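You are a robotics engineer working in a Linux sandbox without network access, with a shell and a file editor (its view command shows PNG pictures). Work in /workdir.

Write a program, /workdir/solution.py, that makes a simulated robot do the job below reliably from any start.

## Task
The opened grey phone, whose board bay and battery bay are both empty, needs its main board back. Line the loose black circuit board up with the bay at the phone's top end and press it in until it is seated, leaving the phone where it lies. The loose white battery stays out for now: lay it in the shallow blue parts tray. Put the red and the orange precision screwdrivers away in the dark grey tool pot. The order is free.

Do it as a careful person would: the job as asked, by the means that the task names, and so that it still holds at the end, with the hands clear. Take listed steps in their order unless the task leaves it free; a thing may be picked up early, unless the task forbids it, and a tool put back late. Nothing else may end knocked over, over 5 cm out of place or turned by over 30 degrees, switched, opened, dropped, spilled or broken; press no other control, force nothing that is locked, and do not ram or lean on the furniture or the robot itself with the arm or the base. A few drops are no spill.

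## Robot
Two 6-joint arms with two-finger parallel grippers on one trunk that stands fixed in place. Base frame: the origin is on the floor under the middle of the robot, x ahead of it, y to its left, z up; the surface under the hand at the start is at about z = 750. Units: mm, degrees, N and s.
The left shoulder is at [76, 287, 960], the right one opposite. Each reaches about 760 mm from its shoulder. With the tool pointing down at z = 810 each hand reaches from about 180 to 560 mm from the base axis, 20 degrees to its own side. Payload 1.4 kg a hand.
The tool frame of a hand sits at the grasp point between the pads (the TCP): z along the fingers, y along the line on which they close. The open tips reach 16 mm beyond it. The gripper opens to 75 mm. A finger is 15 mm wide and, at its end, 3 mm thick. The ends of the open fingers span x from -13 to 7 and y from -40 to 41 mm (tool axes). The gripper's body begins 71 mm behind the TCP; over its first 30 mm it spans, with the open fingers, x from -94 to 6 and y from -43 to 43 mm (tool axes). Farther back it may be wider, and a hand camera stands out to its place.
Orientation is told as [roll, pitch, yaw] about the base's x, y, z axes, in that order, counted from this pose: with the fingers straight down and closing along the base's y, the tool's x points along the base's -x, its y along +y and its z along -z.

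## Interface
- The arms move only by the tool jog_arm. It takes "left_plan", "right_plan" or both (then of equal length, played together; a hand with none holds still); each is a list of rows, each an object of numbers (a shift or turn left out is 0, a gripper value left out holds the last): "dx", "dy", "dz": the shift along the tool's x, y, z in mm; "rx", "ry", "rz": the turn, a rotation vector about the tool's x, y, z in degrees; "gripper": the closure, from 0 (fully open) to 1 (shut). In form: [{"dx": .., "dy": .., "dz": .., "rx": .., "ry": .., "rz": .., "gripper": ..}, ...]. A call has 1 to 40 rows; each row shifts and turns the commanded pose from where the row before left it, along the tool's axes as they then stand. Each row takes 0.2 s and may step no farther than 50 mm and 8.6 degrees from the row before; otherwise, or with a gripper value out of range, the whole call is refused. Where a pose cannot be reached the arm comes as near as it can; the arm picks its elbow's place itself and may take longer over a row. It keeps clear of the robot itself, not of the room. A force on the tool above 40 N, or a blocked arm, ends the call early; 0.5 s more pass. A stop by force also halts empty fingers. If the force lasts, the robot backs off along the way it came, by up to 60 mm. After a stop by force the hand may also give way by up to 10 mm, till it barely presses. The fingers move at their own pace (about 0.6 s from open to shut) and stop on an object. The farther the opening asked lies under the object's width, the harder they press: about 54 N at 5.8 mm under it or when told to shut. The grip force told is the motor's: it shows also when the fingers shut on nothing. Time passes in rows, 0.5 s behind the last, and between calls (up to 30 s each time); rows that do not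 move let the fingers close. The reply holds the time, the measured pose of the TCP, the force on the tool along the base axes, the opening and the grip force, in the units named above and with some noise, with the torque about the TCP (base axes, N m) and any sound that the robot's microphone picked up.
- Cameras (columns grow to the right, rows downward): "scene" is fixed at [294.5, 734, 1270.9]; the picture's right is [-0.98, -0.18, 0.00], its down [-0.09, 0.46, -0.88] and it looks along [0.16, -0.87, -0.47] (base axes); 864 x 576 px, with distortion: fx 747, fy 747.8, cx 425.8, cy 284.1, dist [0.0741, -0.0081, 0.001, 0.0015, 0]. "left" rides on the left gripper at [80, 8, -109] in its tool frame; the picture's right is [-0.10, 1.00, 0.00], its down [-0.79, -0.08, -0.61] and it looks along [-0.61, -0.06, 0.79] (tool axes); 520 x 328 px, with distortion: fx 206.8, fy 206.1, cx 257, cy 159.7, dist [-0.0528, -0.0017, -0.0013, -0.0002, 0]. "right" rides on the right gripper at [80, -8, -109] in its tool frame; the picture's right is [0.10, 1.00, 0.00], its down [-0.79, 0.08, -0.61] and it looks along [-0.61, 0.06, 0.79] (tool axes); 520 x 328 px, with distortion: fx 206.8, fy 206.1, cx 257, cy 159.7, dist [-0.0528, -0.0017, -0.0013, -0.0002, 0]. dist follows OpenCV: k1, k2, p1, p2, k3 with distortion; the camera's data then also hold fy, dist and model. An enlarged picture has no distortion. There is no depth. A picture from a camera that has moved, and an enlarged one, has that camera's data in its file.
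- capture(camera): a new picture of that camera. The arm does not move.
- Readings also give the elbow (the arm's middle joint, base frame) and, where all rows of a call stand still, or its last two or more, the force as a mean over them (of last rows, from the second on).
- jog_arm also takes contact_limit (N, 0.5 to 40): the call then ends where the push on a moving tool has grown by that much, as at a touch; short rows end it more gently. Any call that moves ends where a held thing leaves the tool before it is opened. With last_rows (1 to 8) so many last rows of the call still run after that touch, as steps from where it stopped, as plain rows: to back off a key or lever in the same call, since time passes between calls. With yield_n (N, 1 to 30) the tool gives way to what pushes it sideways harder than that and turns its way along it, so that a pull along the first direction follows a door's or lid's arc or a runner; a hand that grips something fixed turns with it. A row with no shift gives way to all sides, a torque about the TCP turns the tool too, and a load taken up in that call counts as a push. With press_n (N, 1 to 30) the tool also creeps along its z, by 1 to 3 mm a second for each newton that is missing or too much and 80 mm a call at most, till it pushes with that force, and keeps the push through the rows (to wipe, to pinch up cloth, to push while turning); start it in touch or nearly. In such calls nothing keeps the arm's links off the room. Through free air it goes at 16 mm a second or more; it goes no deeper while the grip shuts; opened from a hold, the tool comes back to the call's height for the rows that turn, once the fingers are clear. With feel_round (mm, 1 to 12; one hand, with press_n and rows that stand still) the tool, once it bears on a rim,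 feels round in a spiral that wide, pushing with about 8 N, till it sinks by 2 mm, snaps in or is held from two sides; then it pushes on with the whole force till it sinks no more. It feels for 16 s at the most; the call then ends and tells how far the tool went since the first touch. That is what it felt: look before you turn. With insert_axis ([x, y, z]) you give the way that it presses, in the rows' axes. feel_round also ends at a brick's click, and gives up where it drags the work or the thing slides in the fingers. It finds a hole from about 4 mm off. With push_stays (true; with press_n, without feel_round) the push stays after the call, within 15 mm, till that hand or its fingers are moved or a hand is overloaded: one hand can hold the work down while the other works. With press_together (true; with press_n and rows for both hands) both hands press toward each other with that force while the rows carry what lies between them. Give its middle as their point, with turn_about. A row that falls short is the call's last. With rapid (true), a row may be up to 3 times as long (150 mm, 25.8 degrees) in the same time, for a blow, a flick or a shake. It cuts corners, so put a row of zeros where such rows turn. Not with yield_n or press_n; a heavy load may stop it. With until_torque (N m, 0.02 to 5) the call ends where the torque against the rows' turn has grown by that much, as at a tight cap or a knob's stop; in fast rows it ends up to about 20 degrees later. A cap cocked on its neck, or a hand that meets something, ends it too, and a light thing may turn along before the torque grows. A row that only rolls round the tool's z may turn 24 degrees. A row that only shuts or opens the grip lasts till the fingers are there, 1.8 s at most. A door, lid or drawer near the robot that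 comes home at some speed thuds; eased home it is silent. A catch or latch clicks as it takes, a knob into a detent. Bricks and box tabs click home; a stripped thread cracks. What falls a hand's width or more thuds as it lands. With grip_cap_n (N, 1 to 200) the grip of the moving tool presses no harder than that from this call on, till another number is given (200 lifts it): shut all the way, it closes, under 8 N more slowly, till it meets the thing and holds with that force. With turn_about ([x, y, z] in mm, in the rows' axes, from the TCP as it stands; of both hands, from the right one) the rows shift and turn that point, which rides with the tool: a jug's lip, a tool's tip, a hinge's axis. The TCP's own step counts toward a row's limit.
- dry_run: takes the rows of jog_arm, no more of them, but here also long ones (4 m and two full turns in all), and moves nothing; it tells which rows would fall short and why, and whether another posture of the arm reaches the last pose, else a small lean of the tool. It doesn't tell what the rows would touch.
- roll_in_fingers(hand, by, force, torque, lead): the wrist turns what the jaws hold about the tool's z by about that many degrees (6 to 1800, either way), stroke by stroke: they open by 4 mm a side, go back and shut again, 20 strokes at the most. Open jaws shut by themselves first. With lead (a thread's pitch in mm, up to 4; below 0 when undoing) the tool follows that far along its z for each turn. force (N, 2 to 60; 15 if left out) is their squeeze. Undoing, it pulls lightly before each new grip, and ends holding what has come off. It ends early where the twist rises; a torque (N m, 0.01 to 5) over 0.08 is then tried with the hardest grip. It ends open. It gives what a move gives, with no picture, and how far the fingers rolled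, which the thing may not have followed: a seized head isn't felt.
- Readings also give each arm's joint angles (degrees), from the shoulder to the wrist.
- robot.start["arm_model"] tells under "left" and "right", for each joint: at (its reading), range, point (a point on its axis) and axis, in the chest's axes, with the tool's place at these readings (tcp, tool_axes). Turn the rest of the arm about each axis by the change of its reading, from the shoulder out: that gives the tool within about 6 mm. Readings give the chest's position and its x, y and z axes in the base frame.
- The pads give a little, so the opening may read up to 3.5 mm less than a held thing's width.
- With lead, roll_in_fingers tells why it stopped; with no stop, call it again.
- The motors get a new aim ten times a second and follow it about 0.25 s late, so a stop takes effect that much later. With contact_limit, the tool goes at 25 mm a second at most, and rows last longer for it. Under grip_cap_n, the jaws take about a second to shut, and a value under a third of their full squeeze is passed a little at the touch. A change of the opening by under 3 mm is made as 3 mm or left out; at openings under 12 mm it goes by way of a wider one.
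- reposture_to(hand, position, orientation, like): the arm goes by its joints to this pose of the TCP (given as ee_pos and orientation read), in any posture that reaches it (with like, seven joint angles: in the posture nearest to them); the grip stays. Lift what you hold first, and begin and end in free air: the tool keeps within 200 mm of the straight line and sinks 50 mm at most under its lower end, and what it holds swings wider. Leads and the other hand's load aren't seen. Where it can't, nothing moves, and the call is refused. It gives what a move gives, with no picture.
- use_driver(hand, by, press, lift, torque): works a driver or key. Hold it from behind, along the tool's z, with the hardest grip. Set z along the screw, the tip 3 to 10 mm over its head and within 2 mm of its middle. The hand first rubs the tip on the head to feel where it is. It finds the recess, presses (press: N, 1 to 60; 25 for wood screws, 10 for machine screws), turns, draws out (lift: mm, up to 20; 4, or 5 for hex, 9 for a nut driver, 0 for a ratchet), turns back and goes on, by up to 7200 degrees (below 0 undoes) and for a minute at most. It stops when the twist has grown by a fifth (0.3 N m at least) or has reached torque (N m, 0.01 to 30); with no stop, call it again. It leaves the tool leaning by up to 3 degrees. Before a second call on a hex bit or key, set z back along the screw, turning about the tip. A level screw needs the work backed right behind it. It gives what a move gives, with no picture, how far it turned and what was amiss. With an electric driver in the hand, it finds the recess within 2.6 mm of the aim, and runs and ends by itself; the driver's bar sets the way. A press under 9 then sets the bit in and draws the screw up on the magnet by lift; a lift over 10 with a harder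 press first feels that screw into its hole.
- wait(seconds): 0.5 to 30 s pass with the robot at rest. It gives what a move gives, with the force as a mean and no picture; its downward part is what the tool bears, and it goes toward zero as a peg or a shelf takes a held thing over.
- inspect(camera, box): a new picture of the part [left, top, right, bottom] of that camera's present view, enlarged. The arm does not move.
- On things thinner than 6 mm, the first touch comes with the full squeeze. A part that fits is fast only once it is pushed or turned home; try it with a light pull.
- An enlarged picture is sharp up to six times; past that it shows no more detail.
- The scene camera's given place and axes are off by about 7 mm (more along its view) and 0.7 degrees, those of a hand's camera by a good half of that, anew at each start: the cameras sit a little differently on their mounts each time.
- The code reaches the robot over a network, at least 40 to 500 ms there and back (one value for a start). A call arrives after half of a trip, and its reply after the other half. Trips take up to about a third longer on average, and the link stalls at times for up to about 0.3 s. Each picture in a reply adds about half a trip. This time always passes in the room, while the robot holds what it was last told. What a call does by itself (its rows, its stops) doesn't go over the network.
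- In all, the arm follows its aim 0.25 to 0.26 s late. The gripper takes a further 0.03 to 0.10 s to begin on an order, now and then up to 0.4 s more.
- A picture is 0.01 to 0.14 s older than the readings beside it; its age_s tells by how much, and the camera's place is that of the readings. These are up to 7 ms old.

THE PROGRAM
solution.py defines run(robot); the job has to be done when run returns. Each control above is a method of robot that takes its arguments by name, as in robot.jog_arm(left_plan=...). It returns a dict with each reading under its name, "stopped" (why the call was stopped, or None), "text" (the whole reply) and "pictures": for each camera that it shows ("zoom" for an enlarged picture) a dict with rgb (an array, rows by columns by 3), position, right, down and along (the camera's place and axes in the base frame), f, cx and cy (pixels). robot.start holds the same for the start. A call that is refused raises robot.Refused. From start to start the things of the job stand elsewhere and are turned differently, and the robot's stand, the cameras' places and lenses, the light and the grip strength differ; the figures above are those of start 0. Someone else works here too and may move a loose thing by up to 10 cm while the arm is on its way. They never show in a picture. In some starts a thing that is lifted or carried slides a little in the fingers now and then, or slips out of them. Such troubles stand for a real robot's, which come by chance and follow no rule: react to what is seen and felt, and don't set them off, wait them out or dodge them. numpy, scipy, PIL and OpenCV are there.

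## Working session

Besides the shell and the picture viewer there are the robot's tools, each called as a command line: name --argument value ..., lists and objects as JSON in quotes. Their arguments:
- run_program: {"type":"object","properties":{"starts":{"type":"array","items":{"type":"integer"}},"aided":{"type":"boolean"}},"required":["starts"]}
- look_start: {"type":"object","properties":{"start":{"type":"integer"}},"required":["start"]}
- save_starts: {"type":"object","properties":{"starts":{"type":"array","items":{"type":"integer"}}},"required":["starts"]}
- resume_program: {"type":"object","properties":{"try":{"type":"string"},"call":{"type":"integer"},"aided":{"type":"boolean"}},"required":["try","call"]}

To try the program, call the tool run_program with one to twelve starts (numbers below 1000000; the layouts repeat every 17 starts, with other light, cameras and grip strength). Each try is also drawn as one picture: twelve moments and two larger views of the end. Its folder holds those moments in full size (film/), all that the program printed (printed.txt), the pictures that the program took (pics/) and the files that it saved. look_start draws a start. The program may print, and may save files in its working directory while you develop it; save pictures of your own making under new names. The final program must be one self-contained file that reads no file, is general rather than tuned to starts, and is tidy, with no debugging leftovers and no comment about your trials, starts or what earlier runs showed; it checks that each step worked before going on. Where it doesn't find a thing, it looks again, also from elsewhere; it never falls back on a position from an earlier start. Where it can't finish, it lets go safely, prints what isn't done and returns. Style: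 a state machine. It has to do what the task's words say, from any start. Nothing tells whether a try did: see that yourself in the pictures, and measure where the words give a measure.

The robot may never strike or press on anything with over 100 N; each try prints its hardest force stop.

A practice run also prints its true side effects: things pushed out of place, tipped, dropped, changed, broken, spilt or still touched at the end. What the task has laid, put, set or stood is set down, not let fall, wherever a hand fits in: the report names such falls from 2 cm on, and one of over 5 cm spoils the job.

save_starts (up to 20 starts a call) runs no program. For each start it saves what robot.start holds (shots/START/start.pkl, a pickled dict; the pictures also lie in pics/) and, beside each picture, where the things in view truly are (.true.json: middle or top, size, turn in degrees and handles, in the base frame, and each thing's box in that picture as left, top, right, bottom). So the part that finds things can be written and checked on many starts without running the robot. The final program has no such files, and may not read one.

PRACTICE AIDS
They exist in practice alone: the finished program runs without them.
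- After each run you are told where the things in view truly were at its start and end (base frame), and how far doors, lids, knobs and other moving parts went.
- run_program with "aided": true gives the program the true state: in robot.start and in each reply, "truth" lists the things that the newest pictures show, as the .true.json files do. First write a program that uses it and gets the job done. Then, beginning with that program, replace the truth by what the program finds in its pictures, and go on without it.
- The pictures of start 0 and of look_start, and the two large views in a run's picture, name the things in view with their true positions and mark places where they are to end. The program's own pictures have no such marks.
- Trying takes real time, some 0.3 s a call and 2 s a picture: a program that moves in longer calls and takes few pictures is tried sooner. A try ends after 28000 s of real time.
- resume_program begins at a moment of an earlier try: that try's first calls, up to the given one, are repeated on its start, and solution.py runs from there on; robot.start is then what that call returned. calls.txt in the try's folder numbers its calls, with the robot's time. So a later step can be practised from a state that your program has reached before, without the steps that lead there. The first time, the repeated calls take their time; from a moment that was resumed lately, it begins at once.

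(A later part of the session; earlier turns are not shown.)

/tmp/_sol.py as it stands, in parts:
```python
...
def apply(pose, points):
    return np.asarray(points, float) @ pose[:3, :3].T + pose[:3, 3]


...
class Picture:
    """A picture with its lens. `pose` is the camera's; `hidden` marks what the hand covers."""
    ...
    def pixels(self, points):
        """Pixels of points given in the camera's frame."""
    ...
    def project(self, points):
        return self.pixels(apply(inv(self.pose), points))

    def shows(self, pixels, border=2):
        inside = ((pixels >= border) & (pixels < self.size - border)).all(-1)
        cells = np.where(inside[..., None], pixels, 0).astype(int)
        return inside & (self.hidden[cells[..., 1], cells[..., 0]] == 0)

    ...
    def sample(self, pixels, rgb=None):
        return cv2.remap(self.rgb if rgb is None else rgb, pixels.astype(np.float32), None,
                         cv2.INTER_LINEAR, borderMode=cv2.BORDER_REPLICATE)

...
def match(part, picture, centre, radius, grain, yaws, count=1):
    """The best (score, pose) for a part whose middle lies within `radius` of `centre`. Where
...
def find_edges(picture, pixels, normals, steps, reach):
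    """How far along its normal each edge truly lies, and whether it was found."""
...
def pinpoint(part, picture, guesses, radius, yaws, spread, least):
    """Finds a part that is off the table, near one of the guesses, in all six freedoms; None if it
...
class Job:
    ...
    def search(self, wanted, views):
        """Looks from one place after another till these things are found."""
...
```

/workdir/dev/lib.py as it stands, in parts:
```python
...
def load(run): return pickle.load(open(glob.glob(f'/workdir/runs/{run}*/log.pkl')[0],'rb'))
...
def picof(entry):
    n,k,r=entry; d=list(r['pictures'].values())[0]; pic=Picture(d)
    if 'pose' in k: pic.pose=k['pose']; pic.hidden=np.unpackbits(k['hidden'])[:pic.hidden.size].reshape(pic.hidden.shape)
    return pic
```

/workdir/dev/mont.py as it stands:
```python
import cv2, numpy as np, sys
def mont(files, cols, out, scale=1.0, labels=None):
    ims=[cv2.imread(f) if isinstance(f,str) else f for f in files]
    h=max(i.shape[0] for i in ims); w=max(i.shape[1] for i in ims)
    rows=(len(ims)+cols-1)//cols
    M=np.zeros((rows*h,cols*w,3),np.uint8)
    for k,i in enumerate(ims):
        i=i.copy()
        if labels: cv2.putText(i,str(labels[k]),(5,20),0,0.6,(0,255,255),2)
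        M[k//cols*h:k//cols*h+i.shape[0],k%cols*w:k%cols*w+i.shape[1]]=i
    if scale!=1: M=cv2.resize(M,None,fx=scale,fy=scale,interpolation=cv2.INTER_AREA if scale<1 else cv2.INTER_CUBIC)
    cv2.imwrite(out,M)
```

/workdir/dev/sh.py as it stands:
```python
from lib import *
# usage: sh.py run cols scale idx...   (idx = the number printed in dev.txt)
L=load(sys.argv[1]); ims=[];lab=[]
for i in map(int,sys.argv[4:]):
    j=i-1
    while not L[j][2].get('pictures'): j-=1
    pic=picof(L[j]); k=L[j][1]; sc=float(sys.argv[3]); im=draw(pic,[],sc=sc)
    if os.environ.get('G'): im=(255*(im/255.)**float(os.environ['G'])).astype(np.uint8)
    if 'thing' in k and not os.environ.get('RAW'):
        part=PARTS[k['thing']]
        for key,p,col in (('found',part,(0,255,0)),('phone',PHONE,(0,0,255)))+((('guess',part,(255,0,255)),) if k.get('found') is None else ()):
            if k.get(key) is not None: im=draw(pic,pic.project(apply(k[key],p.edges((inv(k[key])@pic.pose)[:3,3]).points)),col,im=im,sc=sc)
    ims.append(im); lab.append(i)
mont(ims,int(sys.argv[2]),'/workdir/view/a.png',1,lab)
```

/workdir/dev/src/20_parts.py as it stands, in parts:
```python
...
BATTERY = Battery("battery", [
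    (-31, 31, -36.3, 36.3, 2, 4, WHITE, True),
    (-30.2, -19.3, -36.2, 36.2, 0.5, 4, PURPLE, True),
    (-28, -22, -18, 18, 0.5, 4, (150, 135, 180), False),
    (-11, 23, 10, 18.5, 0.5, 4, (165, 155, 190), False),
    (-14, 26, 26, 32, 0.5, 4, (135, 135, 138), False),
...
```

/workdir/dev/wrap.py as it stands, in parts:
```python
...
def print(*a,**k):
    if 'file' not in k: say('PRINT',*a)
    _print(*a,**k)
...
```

run_program --starts '[404,410,411]' --aided true

```text
start 404: the program ran to its end; ended at 347 s after 239 calls; force stops 0; side effects: none; picture: runs/046_start404/film.png
truly, at the start (base frame, mm): red precision screwdriver middle [399.0, 206.0, 754.0], turned -90.0 degrees; grey tool pot middle [596.0, 254.0, 790.0], turned -74.0 degrees; orange precision screwdriver middle [514.0, -71.0, 755.0], turned -8.0 degrees; white phone battery middle [530.0, -149.0, 752.0], turned 0.0 degrees; blue parts tray top [407.0, -206.0, 752.0], turned -44.0 degrees; opened grey phone middle [332.0, -30.0, 753.0], turned -90.0 degrees; loudspeaker module middle [268.0, -50.0, 754.0], turned -90.0 degrees; blue parts tray middle [407.0, -206.0, 758.0], turned -40.0 degrees; blue bottle cap middle [638.0, 379.0, 1061.0], turned -50.0 degrees; large water bottle middle [638.0, 379.0, 907.0], turned -50.0 degrees; black main board middle [519.0, 110.0, 752.0], turned -90.0 degrees
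truly, at the end (base frame, mm): red precision screwdriver middle [599.0, 256.0, 796.0], turned -122.0 degrees; grey tool pot middle [597.0, 254.0, 790.0], turned -73.0 degrees; orange precision screwdriver middle [594.0, 261.0, 799.0], turned -5.0 degrees; white phone battery middle [405.0, -209.0, 756.0], turned 50.0 degrees; blue parts tray top [405.0, -208.0, 752.0], turned -44.0 degrees; opened grey phone middle [332.0, -30.0, 753.0], turned -90.0 degrees; blue parts tray middle [405.0, -208.0, 758.0], turned -40.0 degrees
truly, parts that move: clear swing hood turns from 0 (shut) to 72 (open) degrees: -0 at the start, -0 to -0 on the way, -0 at the end; watch bracelet end turns from 0 (shut) to 100 (open) degrees: -0 at the start, -0 to -0 on the way, -0 at the end
the main board has snapped into its bay
the red screwdriver stands in the pot
the orange screwdriver stands in the pot
the battery lies flat in the tray
all is done

start 410: the program ran to its end; ended at 332 s after 239 calls; force stops 0; side effects: none; picture: runs/046_start410/film.png
truly, at the start (base frame, mm): red precision screwdriver middle [399.0, 256.0, 754.0], turned -90.0 degrees; grey tool pot middle [604.0, 237.0, 790.0], turned 45.0 degrees; orange precision screwdriver middle [514.0, -21.0, 755.0], turned -8.0 degrees; white phone battery middle [530.0, -99.0, 752.0], turned 0.0 degrees; blue parts tray top [423.0, -151.0, 752.0], turned 99.0 degrees; opened grey phone middle [332.0, 20.0, 753.0], turned -90.0 degrees; loudspeaker module middle [268.0, 0.0, 754.0], turned -90.0 degrees; blue parts tray middle [423.0, -151.0, 758.0], turned 103.0 degrees; black main board middle [519.0, 160.0, 752.0], turned -90.0 degrees; blue bottle cap middle [638.0, 429.0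, 1061.0], turned -50.0 degrees
truly, at the end (base frame, mm): red precision screwdriver middle [611.0, 243.0, 796.0], turned 114.0 degrees; grey tool pot middle [609.0, 237.0, 790.0], turned 44.0 degrees; orange precision screwdriver middle [610.0, 231.0, 796.0], turned 131.0 degrees; white phone battery middle [423.0, -152.0, 756.0], turned -167.0 degrees; blue parts tray top [423.0, -151.0, 752.0], turned 99.0 degrees; opened grey phone middle [334.0, 20.0, 753.0], turned -90.0 degrees; blue bottle cap middle [638.0, 429.0, 1061.0], turned -50.0 degrees; large water bottle middle [638.0, 429.0, 907.0], turned -50.0 degrees
truly, parts that move: clear swing hood turns from 0 (shut) to 72 (open) degrees: -0 at the start, -0 to -0 on the way, -0 at the end; watch bracelet end turns from 0 (shut) to 100 (open) degrees: -0 at the start, -0 to -0 on the way, -0 at the end
the main board has snapped into its bay
the red screwdriver stands in the pot
the orange screwdriver stands in the pot
the battery lies flat in the tray
all is done

start 411: the program ran to its end; ended at 1810 s after 1805 calls; force stops 0; side effects: blue tray was pushed out of place; picture: runs/046_start411/film.png
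truly, at the start (base frame, mm): red precision screwdriver middle [299.0, 306.0, 754.0], turned -90.0 degrees; grey tool pot middle [485.0, 334.0, 790.0], turned 55.0 degrees; orange precision screwdriver middle [414.0, 30.0, 755.0], turned -8.0 degrees; white phone battery middle [430.0, -49.0, 752.0], turned 0.0 degrees; blue parts tray top [399.0, -137.0, 752.0], turned -4.0 degrees; opened grey phone middle [232.0, 70.0, 753.0], turned -90.0 degrees; black head mount plate middle [524.0, -294.0, 758.0], turned -86.0 degrees; short side strap middle [522.0, -259.0, 757.0]; blue parts tray middle [399.0, -137.0, 758.0], turned 0.0 degrees; black head strap middle [568.0, -296.0, 759.0]; light blue taped cable middle [536.0, -453.0, 713.0]; black main board middle [419.0, 210.0, 752.0], turned -90.0 degrees; purple back cover middle [665.0, -214.0, 758.0], turned 89.0 degrees; dark blue phone middle [664.0, -205.0, 754.0], turned 90.0 degrees; loudspeaker module middle [168.0, 50.0, 754.0], turned -90.0 degrees; green main board middle [616.0, -100.0, 755.0], turned 112.0 degrees
truly, at the end (base frame, mm): red precision screwdriver middle [493.0, 330.0, 796.0], turned -75.0 degrees; grey tool pot middle [489.0, 334.0, 790.0], turned 55.0 degrees; orange precision screwdriver middle [490.0, 339.0, 796.0], turned -63.0 degrees; white phone battery middle [389.0, -54.0, 752.0], turned -8.0 degrees; opened grey phone middle [232.0, 70.0, 753.0], turned -90.0 degrees; blue bottle cap middle [538.0, 479.0, 1061.0], turned -50.0 degrees; large water bottle middle [538.0, 479.0, 907.0], turned -50.0 degrees; blue parts tray middle [403.0, -223.0, 758.0], turned -8.0 degrees; light blue taped cable middle [536.0, -453.0, 713.0]
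truly, parts that move: watch bracelet end turns from 0 (shut) to 100 (open) degrees: -0 at the start, -0 to -0 on the way, -0 at the end; clear swing hood turns from 0 (shut) to 72 (open) degrees: -0 at the start, -0 to -0 on the way, -0 at the end; black phone power key slides from 0 (shut) to 1 (open) mm: -0 at the start, -0 to -0 on the way, -0 at the end
the main board has snapped into its bay
the red screwdriver stands in the pot
the orange screwdriver stands in the pot
approach: too many rounds of approaching
approach: too many rounds of approaching
approach: too many rounds of approaching
approach: too many rounds of approaching
approach: too many rounds of approaching
approach: too many rounds of approaching
approach: too many rounds of approaching
the battery is not in the tray
```

```bash
cd /workdir; for s in 404 410; do echo == $s; grep -n "battery\|tray" runs/046_start$s/dev.txt | cut -c1-220; done; echo == 411; awk '/LOCATE battery/{f=1} f' runs/046_start411/dev.txt | head -70 | cut -c1-220; grep -m6 "battery\|tray" runs/046_start411/dev.txt | cut -c1-220
```

```text
== 404
8:  7    wide battery 0.54(538,-144) 0.37(228,-89) 0.36(600,15)
9:  8   sight l battery OK m 0.73 sup 0.66 sh 0.86 X0 [544.1 -143.7 750.0 | 0.0 0.0 1.2]err [14.1  5.3] true [530, -149, 752] y0 t0
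10:  8    wide tray 0.82(420,-200) 0.24(500,299) 0.23(532,11)
11:  9   sight l tray OK m 0.90 sup 0.76 sh 1.00 X1 [422.7 -205.3 750.0 | 0.0 0.0 140.9]err [15.7  0.7] true [407, -206, 758] y-40 t0
139:208 LOCATE battery
140:208 APPROACH battery
143:213   sight r tray OK m 0.77 sup 0.99 sh 0.66 X1 [396.0 -205.3 750.0 | 0.0 0.0 138.5]err [-11.    0.7] true [407, -206, 758] y-40 t0
144:214   sight r battery OK m 0.62 sup 0.68 sh 0.92 X0 [519.5 -150.2 750.0 | 0.0 0.0 -0.5]err [-9.5 -1.2] true [529, -149, 752] y1 t0
145:214 TAKE battery
146:216   sight r battery OK m 0.72 sup 0.62 sh 1.00 X1 [519.5 -149.3 750.0 | 0.0 0.0 -0.4]err [-9.5 -0.3] true [529, -149, 752] y1 t0
149:225 LAY_IN_TRAY battery
151:228   sight r tray OK m 0.64 sup 0.99 sh 0.55 X0 [396.2 -208.9 750.0 | 0.0 0.0 138.6]err [-10.8  -2.9] true [407, -206, 758] y-40 t0
155:236 CHECK_TRAY battery
156:238   sight r battery OK m 0.62 sup 0.61 sh 1.00 [394.8 -211.3 752.4 | -0.4 0.2 48.5]err [-10.2  -2.2] true [405, -209, 756] y50 t0
157:239   sight r tray OK m 0.66 sup 0.77 sh 0.89 X0 [394.4 -209.1 750.0 | 0.0 0.0 138.1]err [-10.6  -1.1] true [405, -208, 758] y-40 t0
158:239 PRINT the battery lies flat in the tray
159:239 FINISH battery
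== 410
8:  7    wide battery 0.34(590,30) 0.34(375,230) 0.33(647,18)
9:  8   sight l battery NO m 0.28 None [590.1  30.5 754. ]
10:  9   sight l battery NO m 0.26 None [375.1 230.5 754. ]
11: 10   sight l battery NO m 0.27 None [647.6  18.  754. ]
12: 10    wide tray 0.95(423,-146) 0.22(459,309) 0.21(467,41)
13: 11   sight l tray OK m 0.91 sup 0.99 sh 1.00 X4 [428.2 -154.4 750.0 | 0.0 0.0 104.0]err [ 5.2 -3.4] true [423, -151, 758] y103 t0
26: 22    wide battery 0.74(504,-126) 0.50(454,-126) 0.47(676,-236)
27: 23   sight r battery OK m 0.81 sup 0.76 sh 1.00 [496.1 -124.5 758.5 | -1.6 7.5 -2.0]err [-33.3 -25.4] true [530, -99, 752] y0 t0
99:145   sight r tray OK m 0.70 sup 0.92 sh 0.45 X1 [423.0 -145.9 750.0 | 0.0 0.0 8.3]err [-0.   5.1] true [423, -151, 758] y103 t0
130:203 LOCATE battery
131:203 APPROACH battery
134:208   sight r tray OK m 0.71 sup 0.96 sh 0.68 X2 [423.7 -158.3 750.0 | 0.0 0.0 102.3]err [ 0.7 -7.3] true [423, -151, 758] y103 t0
135:209   sight r battery OK m 0.81 sup 0.90 sh 0.97 X4 [539.0 -100.9 750.0 | 0.0 0.0 0.9]err [10.  -1.9] true [529, -99, 752] y1 t0
136:209 APPROACH battery
139:213   sight r tray NO m 0.74 sup 0.53 sh 0.74 X0 [ 423.7 -158.3  762. ]
140:214   sight r battery OK m 0.79 sup 0.84 sh 1.00 X1 [540.5 -100.4 750.0 | 0.0 0.0 0.8]err [11.5 -1.4] true [529, -99, 752] y1 t0
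141:214 TAKE battery
142:216   sight r battery OK m 0.77 sup 0.87 sh 1.00 X1 [541.7 -101.1 750.0 | 0.0 0.0 0.7]err [12.7 -2.1] true [529, -99, 752] y1 t0
145:224 LAY_IN_TRAY battery
147:227   sight r tray OK m 0.72 sup 0.89 sh 0.64 X0 [434.0 -152.1 750.0 | 0.0 0.0 102.5]err [11.  -1.1] true [423, -151, 758] y103 t0
151:236 CHECK_TRAY battery
152:238   sight r battery OK m 0.87 sup 0.79 sh 1.00 [433.9 -153.1 753.8 | -1.5 1.7 -167.5]err [11.  -1.2] true [423, -152, 756] y-167 t0
153:239   sight r tray OK m 0.81 sup 1.00 sh 0.93 X1 [434.6 -152.7 750.0 | 0.0 0.0 102.2]err [11.6 -1.7] true [423, -151, 758] y103 t0
154:239 PRINT the battery lies flat in the tray
155:239 FINISH battery
== 411
179 LOCATE battery
179 APPROACH battery
179   plan None
179 FETCH battery
179   drag [-59.7   6.1   0. ] [429.9 -48.8 770.0 | 0.0 0.0 34.2]
182   scenepot True m 0.32 sup 0.64 sh 1.00 err [-4.6  2.9] true [489, 334, 790] y55 t0
183   sight r battery OK m 0.80 sup 0.98 sh 0.93 X1 [424.0 -53.6 750.0 | 0.0 0.0 -4.5]err [-10.   -3.6] true [434, -50, 752] y-3 t0
188   touch [-0.6  0.3  1.4] [4.3, 3.1, 6.9]
206   sight r battery OK m 0.84 sup 0.97 sh 1.00 X1 [367.2 -46.5 750.0 | 0.0 0.0 -4.9]err [-9.8 -4.5] true [377, -42, 752] y-3 t0
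206 APPROACH battery
206   plan None
206 FETCH battery
206   drag [ 22.8 -19.5   0. ] [368.1 -45.8 770.0 | 0.0 0.0 39.5]
208   scenepot True m 0.32 sup 0.64 sh 1.00 err [-4.6  2.9] true [489, 334, 790] y55 t0
209   sight r battery OK m 0.81 sup 0.99 sh 0.98 X0 [366.8 -47.5 750.0 | 0.0 0.0 -5.0]err [-10.2  -5.5] true [377, -42, 752] y-3 t0
213   touch [-1.7  1.2  0.9] [0.9, 0.2, 6.1]
234   sight r battery OK m 0.84 sup 0.73 sh 1.00 X0 [384.4 -65.7 750.0 | 0.0 0.0 -4.7]err [-10.6  -2.7] true [395, -63, 752] y-3 t0
234 APPROACH battery
234   plan None
234 FETCH battery
234   drag [-21.5  20.9   0. ] [385.3 -65.0 770.0 | 0.0 0.0 35.9]
236   scenepot True m 0.32 sup 0.65 sh 1.00 err [-4.6  2.9] true [489, 334, 790] y55 t0
237   sight r battery OK m 0.81 sup 0.85 sh 0.99 X0 [384.4 -64.1 750.0 | 0.0 0.0 -4.6]err [-10.6  -1.1] true [395, -63, 752] y-3 t0
241   touch [-0.8  0.3  1. ] [2.2, 2.3, 6.8]
263   sight r battery OK m 0.84 sup 0.90 sh 1.00 X2 [364.3 -45.8 750.0 | 0.0 0.0 -4.2]err [-9.7 -3.8] true [374, -42, 752] y-2 t0
263 APPROACH battery
263   plan None
263 FETCH battery
263   drag [ 22.9 -19.3   0. ] [365.2 -45.0 770.0 | 0.0 0.0 39.9]
265   scenepot True m 0.32 sup 0.64 sh 1.00 err [-4.6  2.9] true [489, 334, 790] y55 t0
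266   sight r battery OK m 0.80 sup 0.98 sh 0.98 X1 [363.9 -46.9 750.0 | 0.0 0.0 -4.7]err [-10.1  -4.9] true [374, -42, 752] y-2 t0
270   touch [-1.   0.1  1.1] [0.1, -0.2, 6.9]
291   sight r battery OK m 0.83 sup 0.78 sh 1.00 X0 [384.9 -65.7 750.0 | 0.0 0.0 -4.7]err [-10.1  -1.7] true [395, -64, 752] y-2 t0
291 APPROACH battery
291   plan None
291 FETCH battery
291   drag [-21.5  20.9   0. ] [385.8 -65.0 770.0 | 0.0 0.0 35.8]
293   scenepot True m 0.32 sup 0.65 sh 1.00 err [-4.6  2.9] true [489, 334, 790] y55 t0
294   sight r battery OK m 0.81 sup 0.84 sh 1.00 X0 [384.6 -63.9 750.0 | 0.0 0.0 -4.6]err [-10.4   0.1] true [395, -64, 752] y-2 t0
299   touch [-0.1  1.   0.7] [-0.6, -0.6, 5.1]
320   sight r battery OK m 0.83 sup 0.93 sh 1.00 X1 [365.9 -48.8 750.0 | 0.0 0.0 -4.4]err [-9.1 -3.8] true [375, -45, 752] y-2 t0
320 APPROACH battery
320   plan None
320 FETCH battery
320   drag [ 22.8 -19.5   0. ] [366.8 -48.0 770.0 | 0.0 0.0 39.4]
322   scenepot True m 0.32 sup 0.64 sh 1.00 err [-4.6  2.9] true [489, 334, 790] y55 t0
323   sight r battery OK m 0.81 sup 0.98 sh 0.98 X1 [365.4 -49.5 750.0 | 0.0 0.0 -4.7]err [-9.6 -4.5] true [375, -45, 752] y-2 t0
327   touch [-0.8  0.2  0.8] [0.1, 0.2, 5.6]
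348   sight r battery OK m 0.84 sup 0.77 sh 1.00 X0 [384.5 -65.1 750.0 | 0.0 0.0 -4.6]err [-10.5  -3.1] true [395, -62, 752] y-2 t0
348 APPROACH battery
348   plan None
348 FETCH battery
348   drag [-21.5  20.9   0. ] [385.5 -64.4 770.0 | 0.0 0.0 35.9]
350   scenepot True m 0.32 sup 0.65 sh 1.00 err [-4.6  2.9] true [489, 334, 790] y55 t0
351   sight r battery OK m 0.82 sup 0.81 sh 1.00 X8 [383.8 -63.4 750.0 | 0.0 0.0 -4.4]err [-11.2  -1.4] true [395, -62, 752] y-2 t0
357   touch [2.  1.9 3.8] [-1.8, -1.8, 4.8]
377   sight r battery OK m 0.83 sup 0.93 sh 1.00 X6 [363.5 -48.7 750.0 | 0.0 0.0 -4.3]err [-10.5  -3.7] true [374, -45, 752] y-2 t0
377 APPROACH battery
377   plan None
377 FETCH battery
377   drag [ 22.9 -19.4   0. ] [364.5 -48.0 770.0 | 0.0 0.0 39.6]
379   scenepot True m 0.32 sup 0.64 sh 1.00 err [-4.6  2.9] true [489, 334, 790] y55 t0
380   sight r battery OK m 0.80 sup 0.99 sh 0.98 X0 [363.4 -50.0 750.0 | 0.0 0.0 -4.5]err [-10.6  -5. ] true [374, -45, 752] y-2 t0
384   touch [-0.6 -0.6  1.2] [5.4, 4.8, 5.3]
404   sight r battery OK m 0.82 sup 0.84 sh 1.00 X0 [383.4 -69.0 750.0 | 0.0 0.0 -4.6]err [-11.6  -2. ] true [395, -67, 752] y-2 t0
404 APPROACH battery
404 PRINT approach: too many rounds of approaching
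404 RECOVER battery
409   scenepot True m 0.31 sup 0.65 sh 1.00 err [-3.   2.9] true [489, 334, 790] y55 t0
411   sight r battery OK m 0.84 sup 0.82 sh 1.00 X1 [385.8 -70.6 750.0 | 0.0 0.0 -4.6]err [-9.2 -3.6] true [395, -67, 752] y-2 t0
  7    wide battery 0.75(424,-51) 0.55(374,-48) 0.46(559,-206)
  8   sight l battery OK m 0.78 sup 0.80 sh 1.00 X3 [428.9 -49.5 750.0 | 0.0 0.0 0.2]err [-1.1 -0.5] true [430, -49, 752] y0 t0
  8    wide tray 0.95(396,-136) 0.26(604,-188) 0.24(480,323)
  9   sight l tray NO m 0.91 sup 0.56 sh 0.86 X0 [ 396.3 -136.5  762. ]
 10   sight l tray OK m 0.42 sup 0.91 sh 0.32 X0 [632.7 -180.3 750.0 | 0.0 0.0 89.9]err [233.7 -43.3] true [399, -137, 758] y0 t0
179 LOCATE battery
```

```bash
cd /workdir/dev; python3 sh.py 046_start404 2 1.6 8 214 216 238; cp ../view/a.png ../view/b.png; python3 sh.py 046_start411 2 1.6 7 8 9 10
```

```text
(no output)
```

View /workdir/view/b.png

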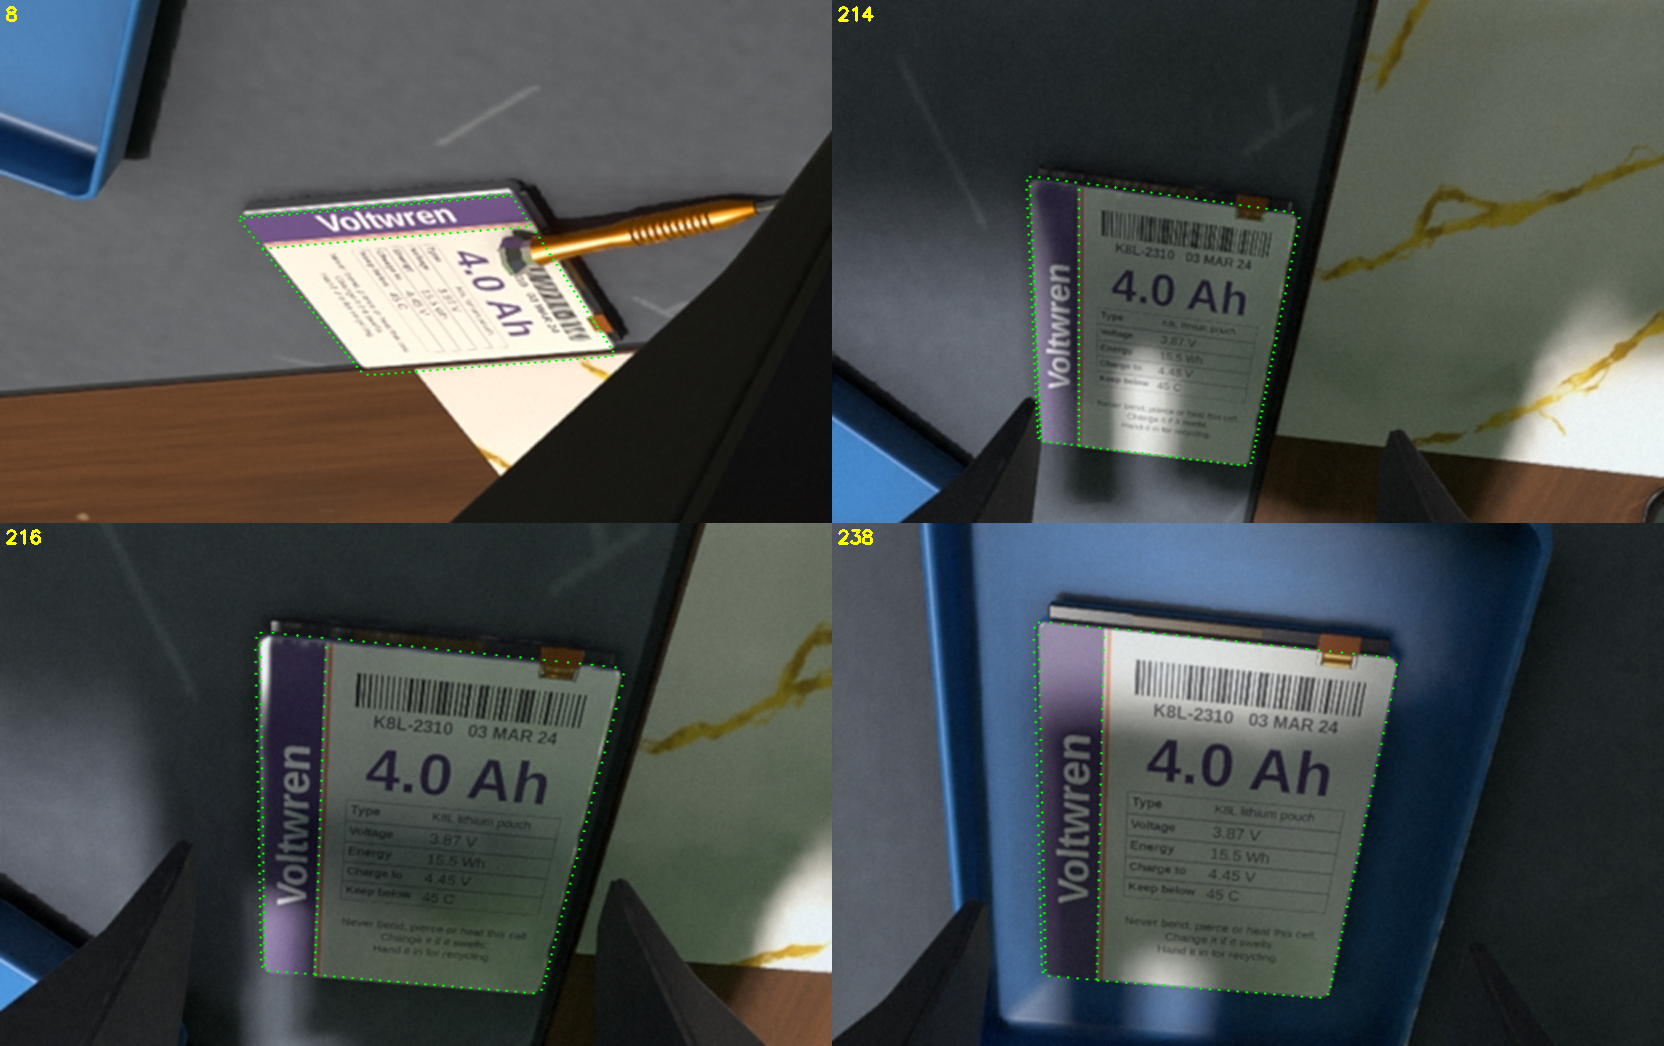

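View /workdir/view/a.png

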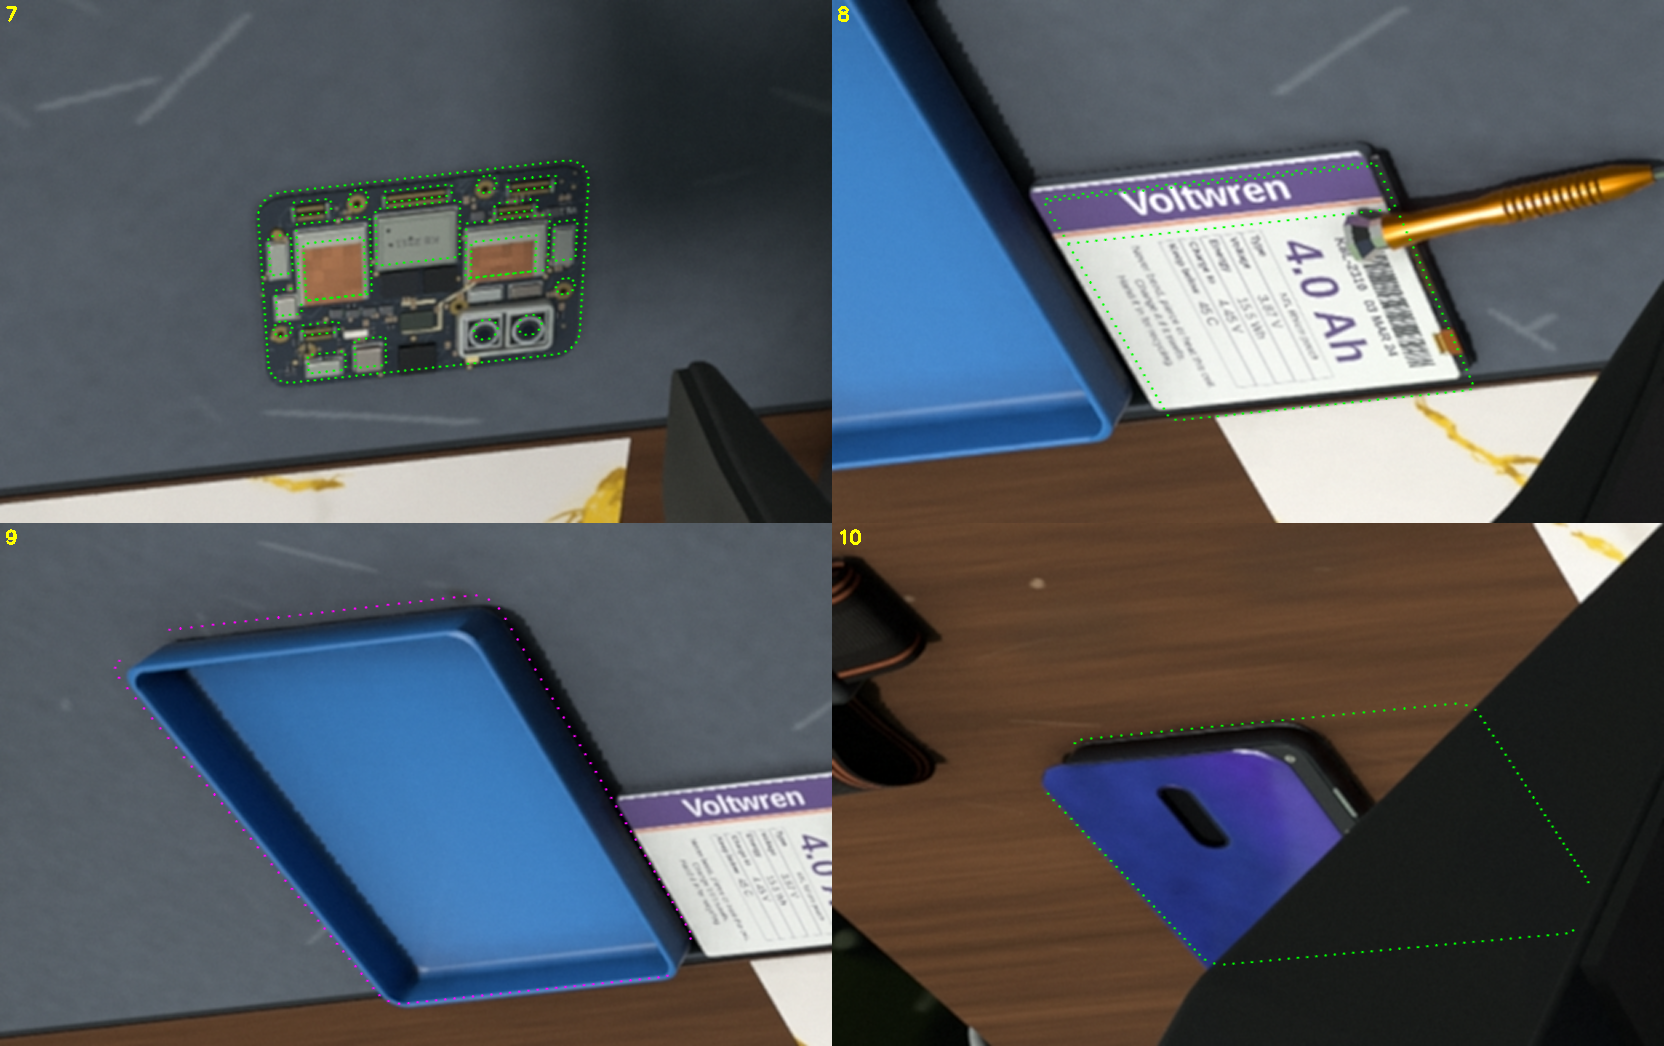

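```bash
cd /workdir; ls -d runs/*/log.pkl | cut -d/ -f2 | cut -d_ -f1 | uniq -c | tr '\n' ' '; nproc; free -g | head -2; cat > dev/st1.py <<'E'
import glob,re,numpy as np,collections
rows=collections.defaultdict(list)
for f in sorted(glob.glob('/workdir/runs/*/dev.txt')):
    run=f.split('/')[3]
    if int(run[:3])<25: continue
    for l in open(f):
        m=re.match(r' *(\d+) +sight (\w) (.*?) (OK|NO) m (-?[\d.]+) (?:sup ([\d.]+) sh ([\d.]+)(?: X(\d+))?|None)',l)
        if m:
            e=re.search(r'err \[ *(\S+) +(\S+?) *\]',l)
            rows[m[3]].append((run,int(m[1]),m[4]=='OK',float(m[5]),float(m[6] or 'nan'),float(m[7] or 'nan'),np.hypot(float(e[1]),float(e[2])) if e else np.nan))
for k,R in rows.items():
    ok=np.array([r[3:] for r in R if r[2]]); no=np.array([r[3:] for r in R if not r[2]])
    print(k,'OK',len(ok),'score',np.nanpercentile(ok[:,0],[0,2,10,50]).round(2),'sup',np.nanpercentile(ok[:,1],[0,2,10,50]).round(2),'sh',np.nanpercentile(ok[:,2],[0,2,10,50]).round(2),'NO',len(no))
    if k in('tray','phone','main board','tool pot','battery'):
        print('   NO with high score:',[(r[0][:3]+r[0][9:],r[1],r[3],r[4],r[5]) for r in R if not r[2] and r[3]>(0.45 if k!='tool pot' else 0.3)][:40])
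        print('   OK far off:',[(r[0][:3]+r[0][9:],r[1],r[3],r[4],r[5],int(r[6])) for r in R if r[2] and r[6]>45][:20])
E
python3 dev/st1.py 2>/dev/null
```

```text
      1 002       1 003       1 004       1 005       1 006       8 007       2 008       3 009       2 010       2 011       1 014       1 016       3 018       2 019       1 021       4 022       1 029       1 036       8 041       1 043       4 044       3 046 2
               total        used        free      shared  buff/cache   available
Mem:               3           0           3           0           0           3
phone OK 197 score [0.26 0.3  0.36 0.46] sup [0.66 0.68 0.78 0.91] sh [0.29 0.37 0.53 0.7 ] NO 28
   NO with high score: []
   OK far off: []
main board OK 261 score [0.64 0.67 0.71 0.77] sup [0.66 0.74 0.79 0.87] sh [0.92 0.99 1.   1.  ] NO 1
   NO with high score: [('02564', 44, 0.67, 0.28, 1.0)]
   OK far off: []
battery OK 462 score [0.39 0.47 0.55 0.7 ] sup [0.55 0.62 0.66 0.84] sh [0.36 0.77 0.98 1.  ] NO 139
   NO with high score: [('02563', 213, 0.46, 0.14, 0.76), ('029209', 240, 0.52, 0.46, 1.0), ('029209', 247, 0.56, 0.57, 1.0), ('029209', 254, 0.62, 0.55, 1.0), ('029209', 255, 0.49, 0.36, 0.95), ('029209', 256, 0.51, 0.46, 1.0), ('029209', 267, 0.47, 0.14, 1.0), ('029209', 269, 0.46, 0.31, 1.0), ('029209', 274, 0.56, 0.58, 1.0), ('029209', 295, 0.61, 0.53, 1.0), ('029209', 296, 0.47, 0.47, 0.63), ('029209', 304, 0.55, 0.58, 1.0), ('029209', 311, 0.62, 0.49, 1.0), ('029209', 312, 0.49, 0.37, 0.95), ('029209', 313, 0.52, 0.46, 1.0), ('029209', 324, 0.47, 0.15, 1.0), ('029209', 335, 0.51, 0.36, 0.99), ('029209', 337, 0.52, 0.34, 1.0), ('029209', 347, 0.56, 0.56, 1.0), ('029209', 354, 0.61, 0.46, 1.0), ('029209', 355, 0.49, 0.39, 0.89), ('029209', 356, 0.5, 0.44, 1.0), ('029209', 368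, 0.47, 0.21, 1.0), ('029209', 379, 0.48, 0.36, 0.98), ('029209', 381, 0.51, 0.35, 1.0), ('029209', 391, 0.57, 0.56, 1.0), ('029209', 398, 0.61, 0.5, 1.0), ('029209', 399, 0.49, 0.31, 0.4), ('029209', 400, 0.51, 0.46, 1.0), ('029209', 412, 0.47, 0.12, 1.0), ('029209', 413, 0.46, 0.32, 1.0), ('029209', 418, 0.56, 0.6, 1.0), ('029209', 439, 0.61, 0.54, 1.0), ('029209', 440, 0.48, 0.51, 0.58), ('04155', 8, 0.47, 0.11, 0.62)]
   OK far off: [('043314', 10, 0.4, 0.55, 0.58, 297)]
tray OK 217 score [0.37 0.43 0.56 0.75] sup [0.6  0.66 0.74 0.95] sh [0.26 0.33 0.46 0.76] NO 79
   NO with high score: [('02565', 9, 0.71, 0.6, 0.96), ('02679', 11, 0.95, 0.52, 1.0), ('027103', 9, 0.9, 0.49, 1.0), ('027104', 10, 0.91, 0.5, 1.0), ('027106', 11, 0.79, 0.54, 0.89), ('027108', 9, 0.81, 0.5, 0.91), ('029204', 9, 0.81, 0.59, 0.89), ('030204', 9, 0.81, 0.51, 0.91), ('030208', 11, 0.73, 0.45, 0.98), ('031213', 9, 0.74, 0.54, 0.9), ('032221', 9, 0.81, 0.51, 0.93), ('032222', 9, 0.9, 0.48, 1.0), ('032223', 9, 0.91, 0.5, 1.0), ('032225', 11, 0.72, 0.46, 0.97), ('032227', 9, 0.82, 0.47, 0.97), ('033228', 279, 0.7, 0.59, 0.73), ('033228', 281, 0.7, 0.55, 0.73), ('036310', 11, 0.74, 0.45, 0.98), ('041103', 9, 0.9, 0.5, 1.0), ('041104', 10, 0.91, 0.5, 1.0), ('041208', 11, 0.73, 0.46, 0.97), ('044209', 229, 0.51, 0.58, 0.54), ('044310', 11, 0.74, 0.45, 0.98), ('046410', 213, 0.74, 0.53, 0.74), ('046411', 9, 0.91, 0.56, 0.86)]
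   OK far off: [('046411', 10, 0.42, 0.91, 0.32, 237)]
red screwdriver OK 400 score [0.46 0.78 0.85 0.88] sup [nan nan nan nan] sh [nan nan nan nan] NO 296
orange screwdriver OK 376 score [0.47 0.64 0.79 0.87] sup [nan nan nan nan] sh [nan nan nan nan] NO 337
tool pot OK 336 score [0.22 0.26 0.35 0.52] sup [0.64 0.67 0.72 0.86] sh [0.58 0.62 1.   1.  ] NO 132
   NO with high score: []
   OK far off: []
```

```bash
cd /workdir/dev; cat > mk_ds.py <<'E'
# dataset of logged sightings (one pickle per part), pictures JPEG-free but uint8
from lib import *
import collections
D=collections.defaultdict(list)
TN={'battery':'white phone','tray':'blue parts tray'}
for f in sorted(glob.glob('/workdir/runs/*/log.pkl')):
    run=f.split('/')[3]
    try: L=pickle.load(open(f,'rb'))
    except Exception as e: continue
    tr={}; cnt=collections.Counter()
    for i,e in enumerate(L):
        for t in e[2].get('truth',[]):
            for k,n in TN.items():
                if n in t['name'] and 'goal' not in t['name'] and 'centre' in t: tr[k]=t
        k=e[1]
        if not e[2].get('pictures') or 'hidden' not in k or k.get('thing') not in TN: continue
        cnt[k['thing']]+=1
        if cnt[k['thing']]>24: continue
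        pic=picof(e); pic.rgb=pic.rgb.astype(np.uint8); d=dict(pic.__dict__); d['hidden']=np.packbits(d['hidden'])
        t=tr.get(k['thing'])
        D[k['thing']].append(dict(run=run,i=i+1,pic=d,guess=k.get('guess'),found=k.get('found'),true=t and t['centre'],tilt=t and t['tilt']))
    del L
for k,v in D.items(): pickle.dump(v,open(f'/tmp/ds_{k}.pkl','wb')); print(k,len(v))
E
python3 mk_ds.py; cat >> lib.py <<'E'
def P_(d):
    p=Picture.__new__(Picture); p.__dict__.update(d); p.rgb=p.rgb.astype(np.float32)
    p.hidden=np.unpackbits(p.hidden)[:p.rgb.shape[0]*p.rgb.shape[1]].reshape(p.rgb.shape[:2]); return p
E
cat > t_b2.py <<'E'
from lib import *
import matplotlib; 
E
python3 -c "import matplotlib" ; cat > t_b2.py <<'E'
from lib import *
D=[d for d in pickle.load(open('/tmp/ds_battery.pkl','rb')) if d['found'] is not None and int(d['run'][:3])>=7]
C=BATTERY.contour; R=[];F=[];plans=[]
for d in D:
    pic=P_(d['pic']); dist=norm(pic.pose[:3,3]-d['found'][:3,3])
    if dist>230: continue
    pose=pinpoint(BATTERY,pic,[d['found']],8,(-3,0,3),(3,3,3,3,3,3),0.4)
    if pose is None: continue
    cam=inv(pic.pose)@pose
    px=pic.pixels(apply(cam,C.points)); way=pic.pixels(apply(cam,C.points+0.3*C.along))-px
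    n=way[:,::-1]*(-1,1)/norm(way,axis=1,keepdims=True)
    out=C.along[:,[1,0,2]]*(1,-1,0); sc=((pic.pixels(apply(cam,C.points+out))-px)*n).sum(1)
    off,found=find_edges(pic,px,n,C.steps,6.0); sh=pic.shows(px)
    R.append(np.where(found&sh,off/sc,np.nan)); F.append(np.where(sh,found&(np.abs(off)<np.maximum(1.2,0.35*abs(sc))),np.nan))
    x,y=np.meshgrid(np.arange(-37,37,0.1),np.arange(-42,42,0.1),indexing='ij')
    pl=pic.sample(pic.project(apply(pose,np.stack([x,y,x*0+4],-1)))); 
    if len(plans)<120: plans.append((pl/np.median(pl[200:600,100:700])*170).astype(np.float16))
R=np.array(R);F=np.array(F); print(len(R))
for k in range(0,len(C.points),3): print(C.points[k,:2],C.steps[k],'close %.2f'%np.nanmean(F[:,k]),'off',np.nanpercentile(R[:,k],[25,50,75]))
im=np.clip(np.median(np.array(plans),0).astype(np.float32),0,255).astype(np.uint8)[:,:,::-1].copy()
for p in C.points: cv2.circle(im,(int((p[1]+42)*10),int((p[0]+37)*10)),1,(0,255,0),-1)
cv2.imwrite('../view/a.png',cv2.resize(im,None,fx=1.4,fy=1.4))
E
python3 t_b2.py 2>&1 | grep -v Warn
```

```text
battery 192
tray 111
129
[30.75 35.27] [0.4  0.06 0.13] close 0.85 off [-0.26 -0.1  -0.  ]
[25.09 36.3 ] [0.4  0.06 0.13] close 0.94 off [-0.06 -0.01  0.06]
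[19.05 36.3 ] [0.4  0.06 0.13] close 0.43 off [-2.07  0.03  0.22]
[13.01 36.3 ] [0.4  0.06 0.13] close 0.96 off [-0.04  0.    0.04]
[ 6.97 36.3 ] [0.4  0.06 0.13] close 0.97 off [-0.05 -0.    0.03]
[ 0.93 36.3 ] [0.4  0.06 0.13] close 0.96 off [-0.03 -0.    0.02]
[-5.11 36.3 ] [0.4  0.06 0.13] close 0.98 off [-0.03  0.01  0.04]
[-11.15  36.3 ] [0.4  0.06 0.13] close 0.98 off [-0.02  0.02  0.07]
[-17.19  36.3 ] [0.4  0.06 0.13] close 0.98 off [-0.    0.04  0.1 ]
[-31.    31.13] [0.4  0.06 0.13] close 0.74 off [-0.16 -0.04  0.07]
[-31.    25.09] [0.4  0.06 0.13] close 0.78 off [-0.21 -0.1   0.01]
[-31.    19.05] [0.4  0.06 0.13] close 0.79 off [-0.19 -0.09  0.02]
[-31.    13.01] [0.4  0.06 0.13] close 0.84 off [-0.26 -0.16 -0.02]
[-31.     6.97] [0.4  0.06 0.13] close 0.86 off [-0.22 -0.12 -0.05]
[-31.     0.93] [0.4  0.06 0.13] close 0.83 off [-0.24 -0.14 -0.03]
[-31.    -5.11] [0.4  0.06 0.13] close 0.74 off [-0.25 -0.12 -0.04]
[-31.   -11.15] [0.4  0.06 0.13] close 0.70 off [-0.22 -0.12 -0.05]
[-31.   -17.19] [0.4  0.06 0.13] close 0.75 off [-0.24 -0.14 -0.02]
[-31.   -23.23] [0.4  0.06 0.13] close 0.75 off [-0.22 -0.09 -0.02]
[-31.   -29.27] [0.4  0.06 0.13] close 0.76 off [-0.24 -0.11  0.01]
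[-30.75 -35.27] [0.4  0.06 0.13] close 0.73 off [-0.1   0.03  0.17]
[-15.02 -36.3 ] [0.4  0.06 0.13] close 0.98 off [-0.02  0.01  0.03]
[ -8.98 -36.3 ] [0.4  0.06 0.13] close 0.98 off [-0.01  0.02  0.03]
[ -2.94 -36.3 ] [0.4  0.06 0.13] close 0.98 off [-0.    0.01  0.03]
[  3.1 -36.3] [0.4  0.06 0.13] close 0.97 off [0.   0.02 0.03]
[  9.14 -36.3 ] [0.4  0.06 0.13] close 0.98 off [0.   0.02 0.03]
[ 15.18 -36.3 ] [0.4  0.06 0.13] close 0.98 off [-0.01  0.01  0.03]
[ 21.21 -36.3 ] [0.4  0.06 0.13] close 0.95 off [-0.03 -0.01  0.03]
[ 27.25 -36.3 ] [0.4  0.06 0.13] close 0.93 off [-0.04 -0.01  0.03]
[ 31.   -33.14] [0.4  0.06 0.13] close 0.91 off [-0.02  0.05  0.13]
[ 31.  -27.1] [0.4  0.06 0.13] close 0.95 off [-0.01  0.03  0.09]
[ 31.   -21.06] [0.4  0.06 0.13] close 0.98 off [-0.01  0.02  0.07]
[ 31.   -15.02] [0.4  0.06 0.13] close 0.98 off [-0.02  0.01  0.06]
[31.   -8.98] [0.4  0.06 0.13] close 0.97 off [-0.02  0.02  0.07]
[31.   -2.94] [0.4  0.06 0.13] close 1.00 off [-0.04 -0.01  0.05]
[31.   3.1] [0.4  0.06 0.13] close 1.00 off [-0.06 -0.03  0.03]
[31.    9.14] [0.4  0.06 0.13] close 1.00 off [-0.09 -0.05  0.  ]
[31.   15.18] [0.4  0.06 0.13] close 0.98 off [-0.13 -0.06  0.01]
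[31.   21.21] [0.4  0.06 0.13] close 0.94 off [-0.11 -0.04  0.05]
[31.   27.25] [0.4  0.06 0.13] close 0.88 off [-0.11  0.01  0.12]
[31.   33.29] [0.4  0.06 0.13] close 0.85 off [-0.14  0.01  0.11]
[-24.07  36.2 ] [ 0.04  0.29 -0.32] close 0.95 off [0.01 0.08 0.15]
[-30.08  36.02] [ 0.04  0.29 -0.32] close 0.52 off [-0.63 -0.42 -0.24]
[-30.2   29.99] [-0.37  0.14 -0.34] close 0.78 off [-0.2  -0.06 -0.  ]
[-30.2   23.92] [-0.37  0.14 -0.34] close 0.77 off [-0.18 -0.06  0.  ]
[-30.2   17.86] [-0.37  0.14 -0.34] close 0.80 off [-0.19 -0.05 -0.01]
[-30.2  11.8] [-0.37  0.14 -0.34] close 0.82 off [-0.14 -0.03  0.01]
[-30.2    5.73] [-0.37  0.14 -0.34] close 0.82 off [-0.09 -0.01  0.03]
[-30.2   -0.33] [-0.37  0.14 -0.34] close 0.83 off [-0.1  -0.    0.02]
[-30.2   -6.39] [-0.37  0.14 -0.34] close 0.82 off [-0.08 -0.02  0.03]
[-30.2  -12.46] [-0.37  0.14 -0.34] close 0.82 off [-0.1  -0.01  0.02]
[-30.2  -18.52] [-0.37  0.14 -0.34] close 0.79 off [-0.09 -0.02  0.03]
[-30.2  -24.58] [-0.37  0.14 -0.34] close 0.79 off [-0.08 -0.01  0.04]
[-30.2  -30.65] [-0.37  0.14 -0.34] close 0.76 off [-0.08  0.01  0.06]
[-29.47 -36.2 ] [ 0.04  0.29 -0.32] close 0.69 off [-0.36 -0.23 -0.12]
[-23.41 -36.2 ] [ 0.04  0.29 -0.32] close 0.82 off [-0.19 -0.05  0.  ]
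[-19.3  -34.03] [-0.37  0.14 -0.34] close 0.70 off [-0.42 -0.27 -0.05]
[-19.3  -27.97] [-0.37  0.14 -0.34] close 0.74 off [-0.4  -0.26 -0.06]
[-19.3 -21.9] [-0.37  0.14 -0.34] close 0.75 off [-0.41 -0.29 -0.06]
[-19.3  -15.84] [-0.37  0.14 -0.34] close 0.74 off [-0.4  -0.28 -0.07]
[-19.3   -9.78] [-0.37  0.14 -0.34] close 0.76 off [-0.41 -0.28 -0.09]
[-19.3   -3.71] [-0.37  0.14 -0.34] close 0.77 off [-0.41 -0.28 -0.1 ]
[-19.3    2.35] [-0.37  0.14 -0.34] close 0.77 off [-0.4  -0.28 -0.1 ]
[-19.3    8.41] [-0.37  0.14 -0.34] close 0.80 off [-0.41 -0.29 -0.11]
[-19.3   14.48] [-0.37  0.14 -0.34] close 0.79 off [-0.41 -0.3  -0.11]
[-19.3   20.54] [-0.37  0.14 -0.34] close 0.77 off [-0.43 -0.3  -0.1 ]
[-19.3  26.6] [-0.37  0.14 -0.34] close 0.75 off [-0.43 -0.3  -0.11]
[-19.3   32.67] [-0.37  0.14 -0.34] close 0.75 off [-0.43 -0.3  -0.11]Traceback (most recent call last):
  File "<string>", line 1, in <module>
    import matplotlib
ModuleNotFoundError: No module named 'matplotlib'
```

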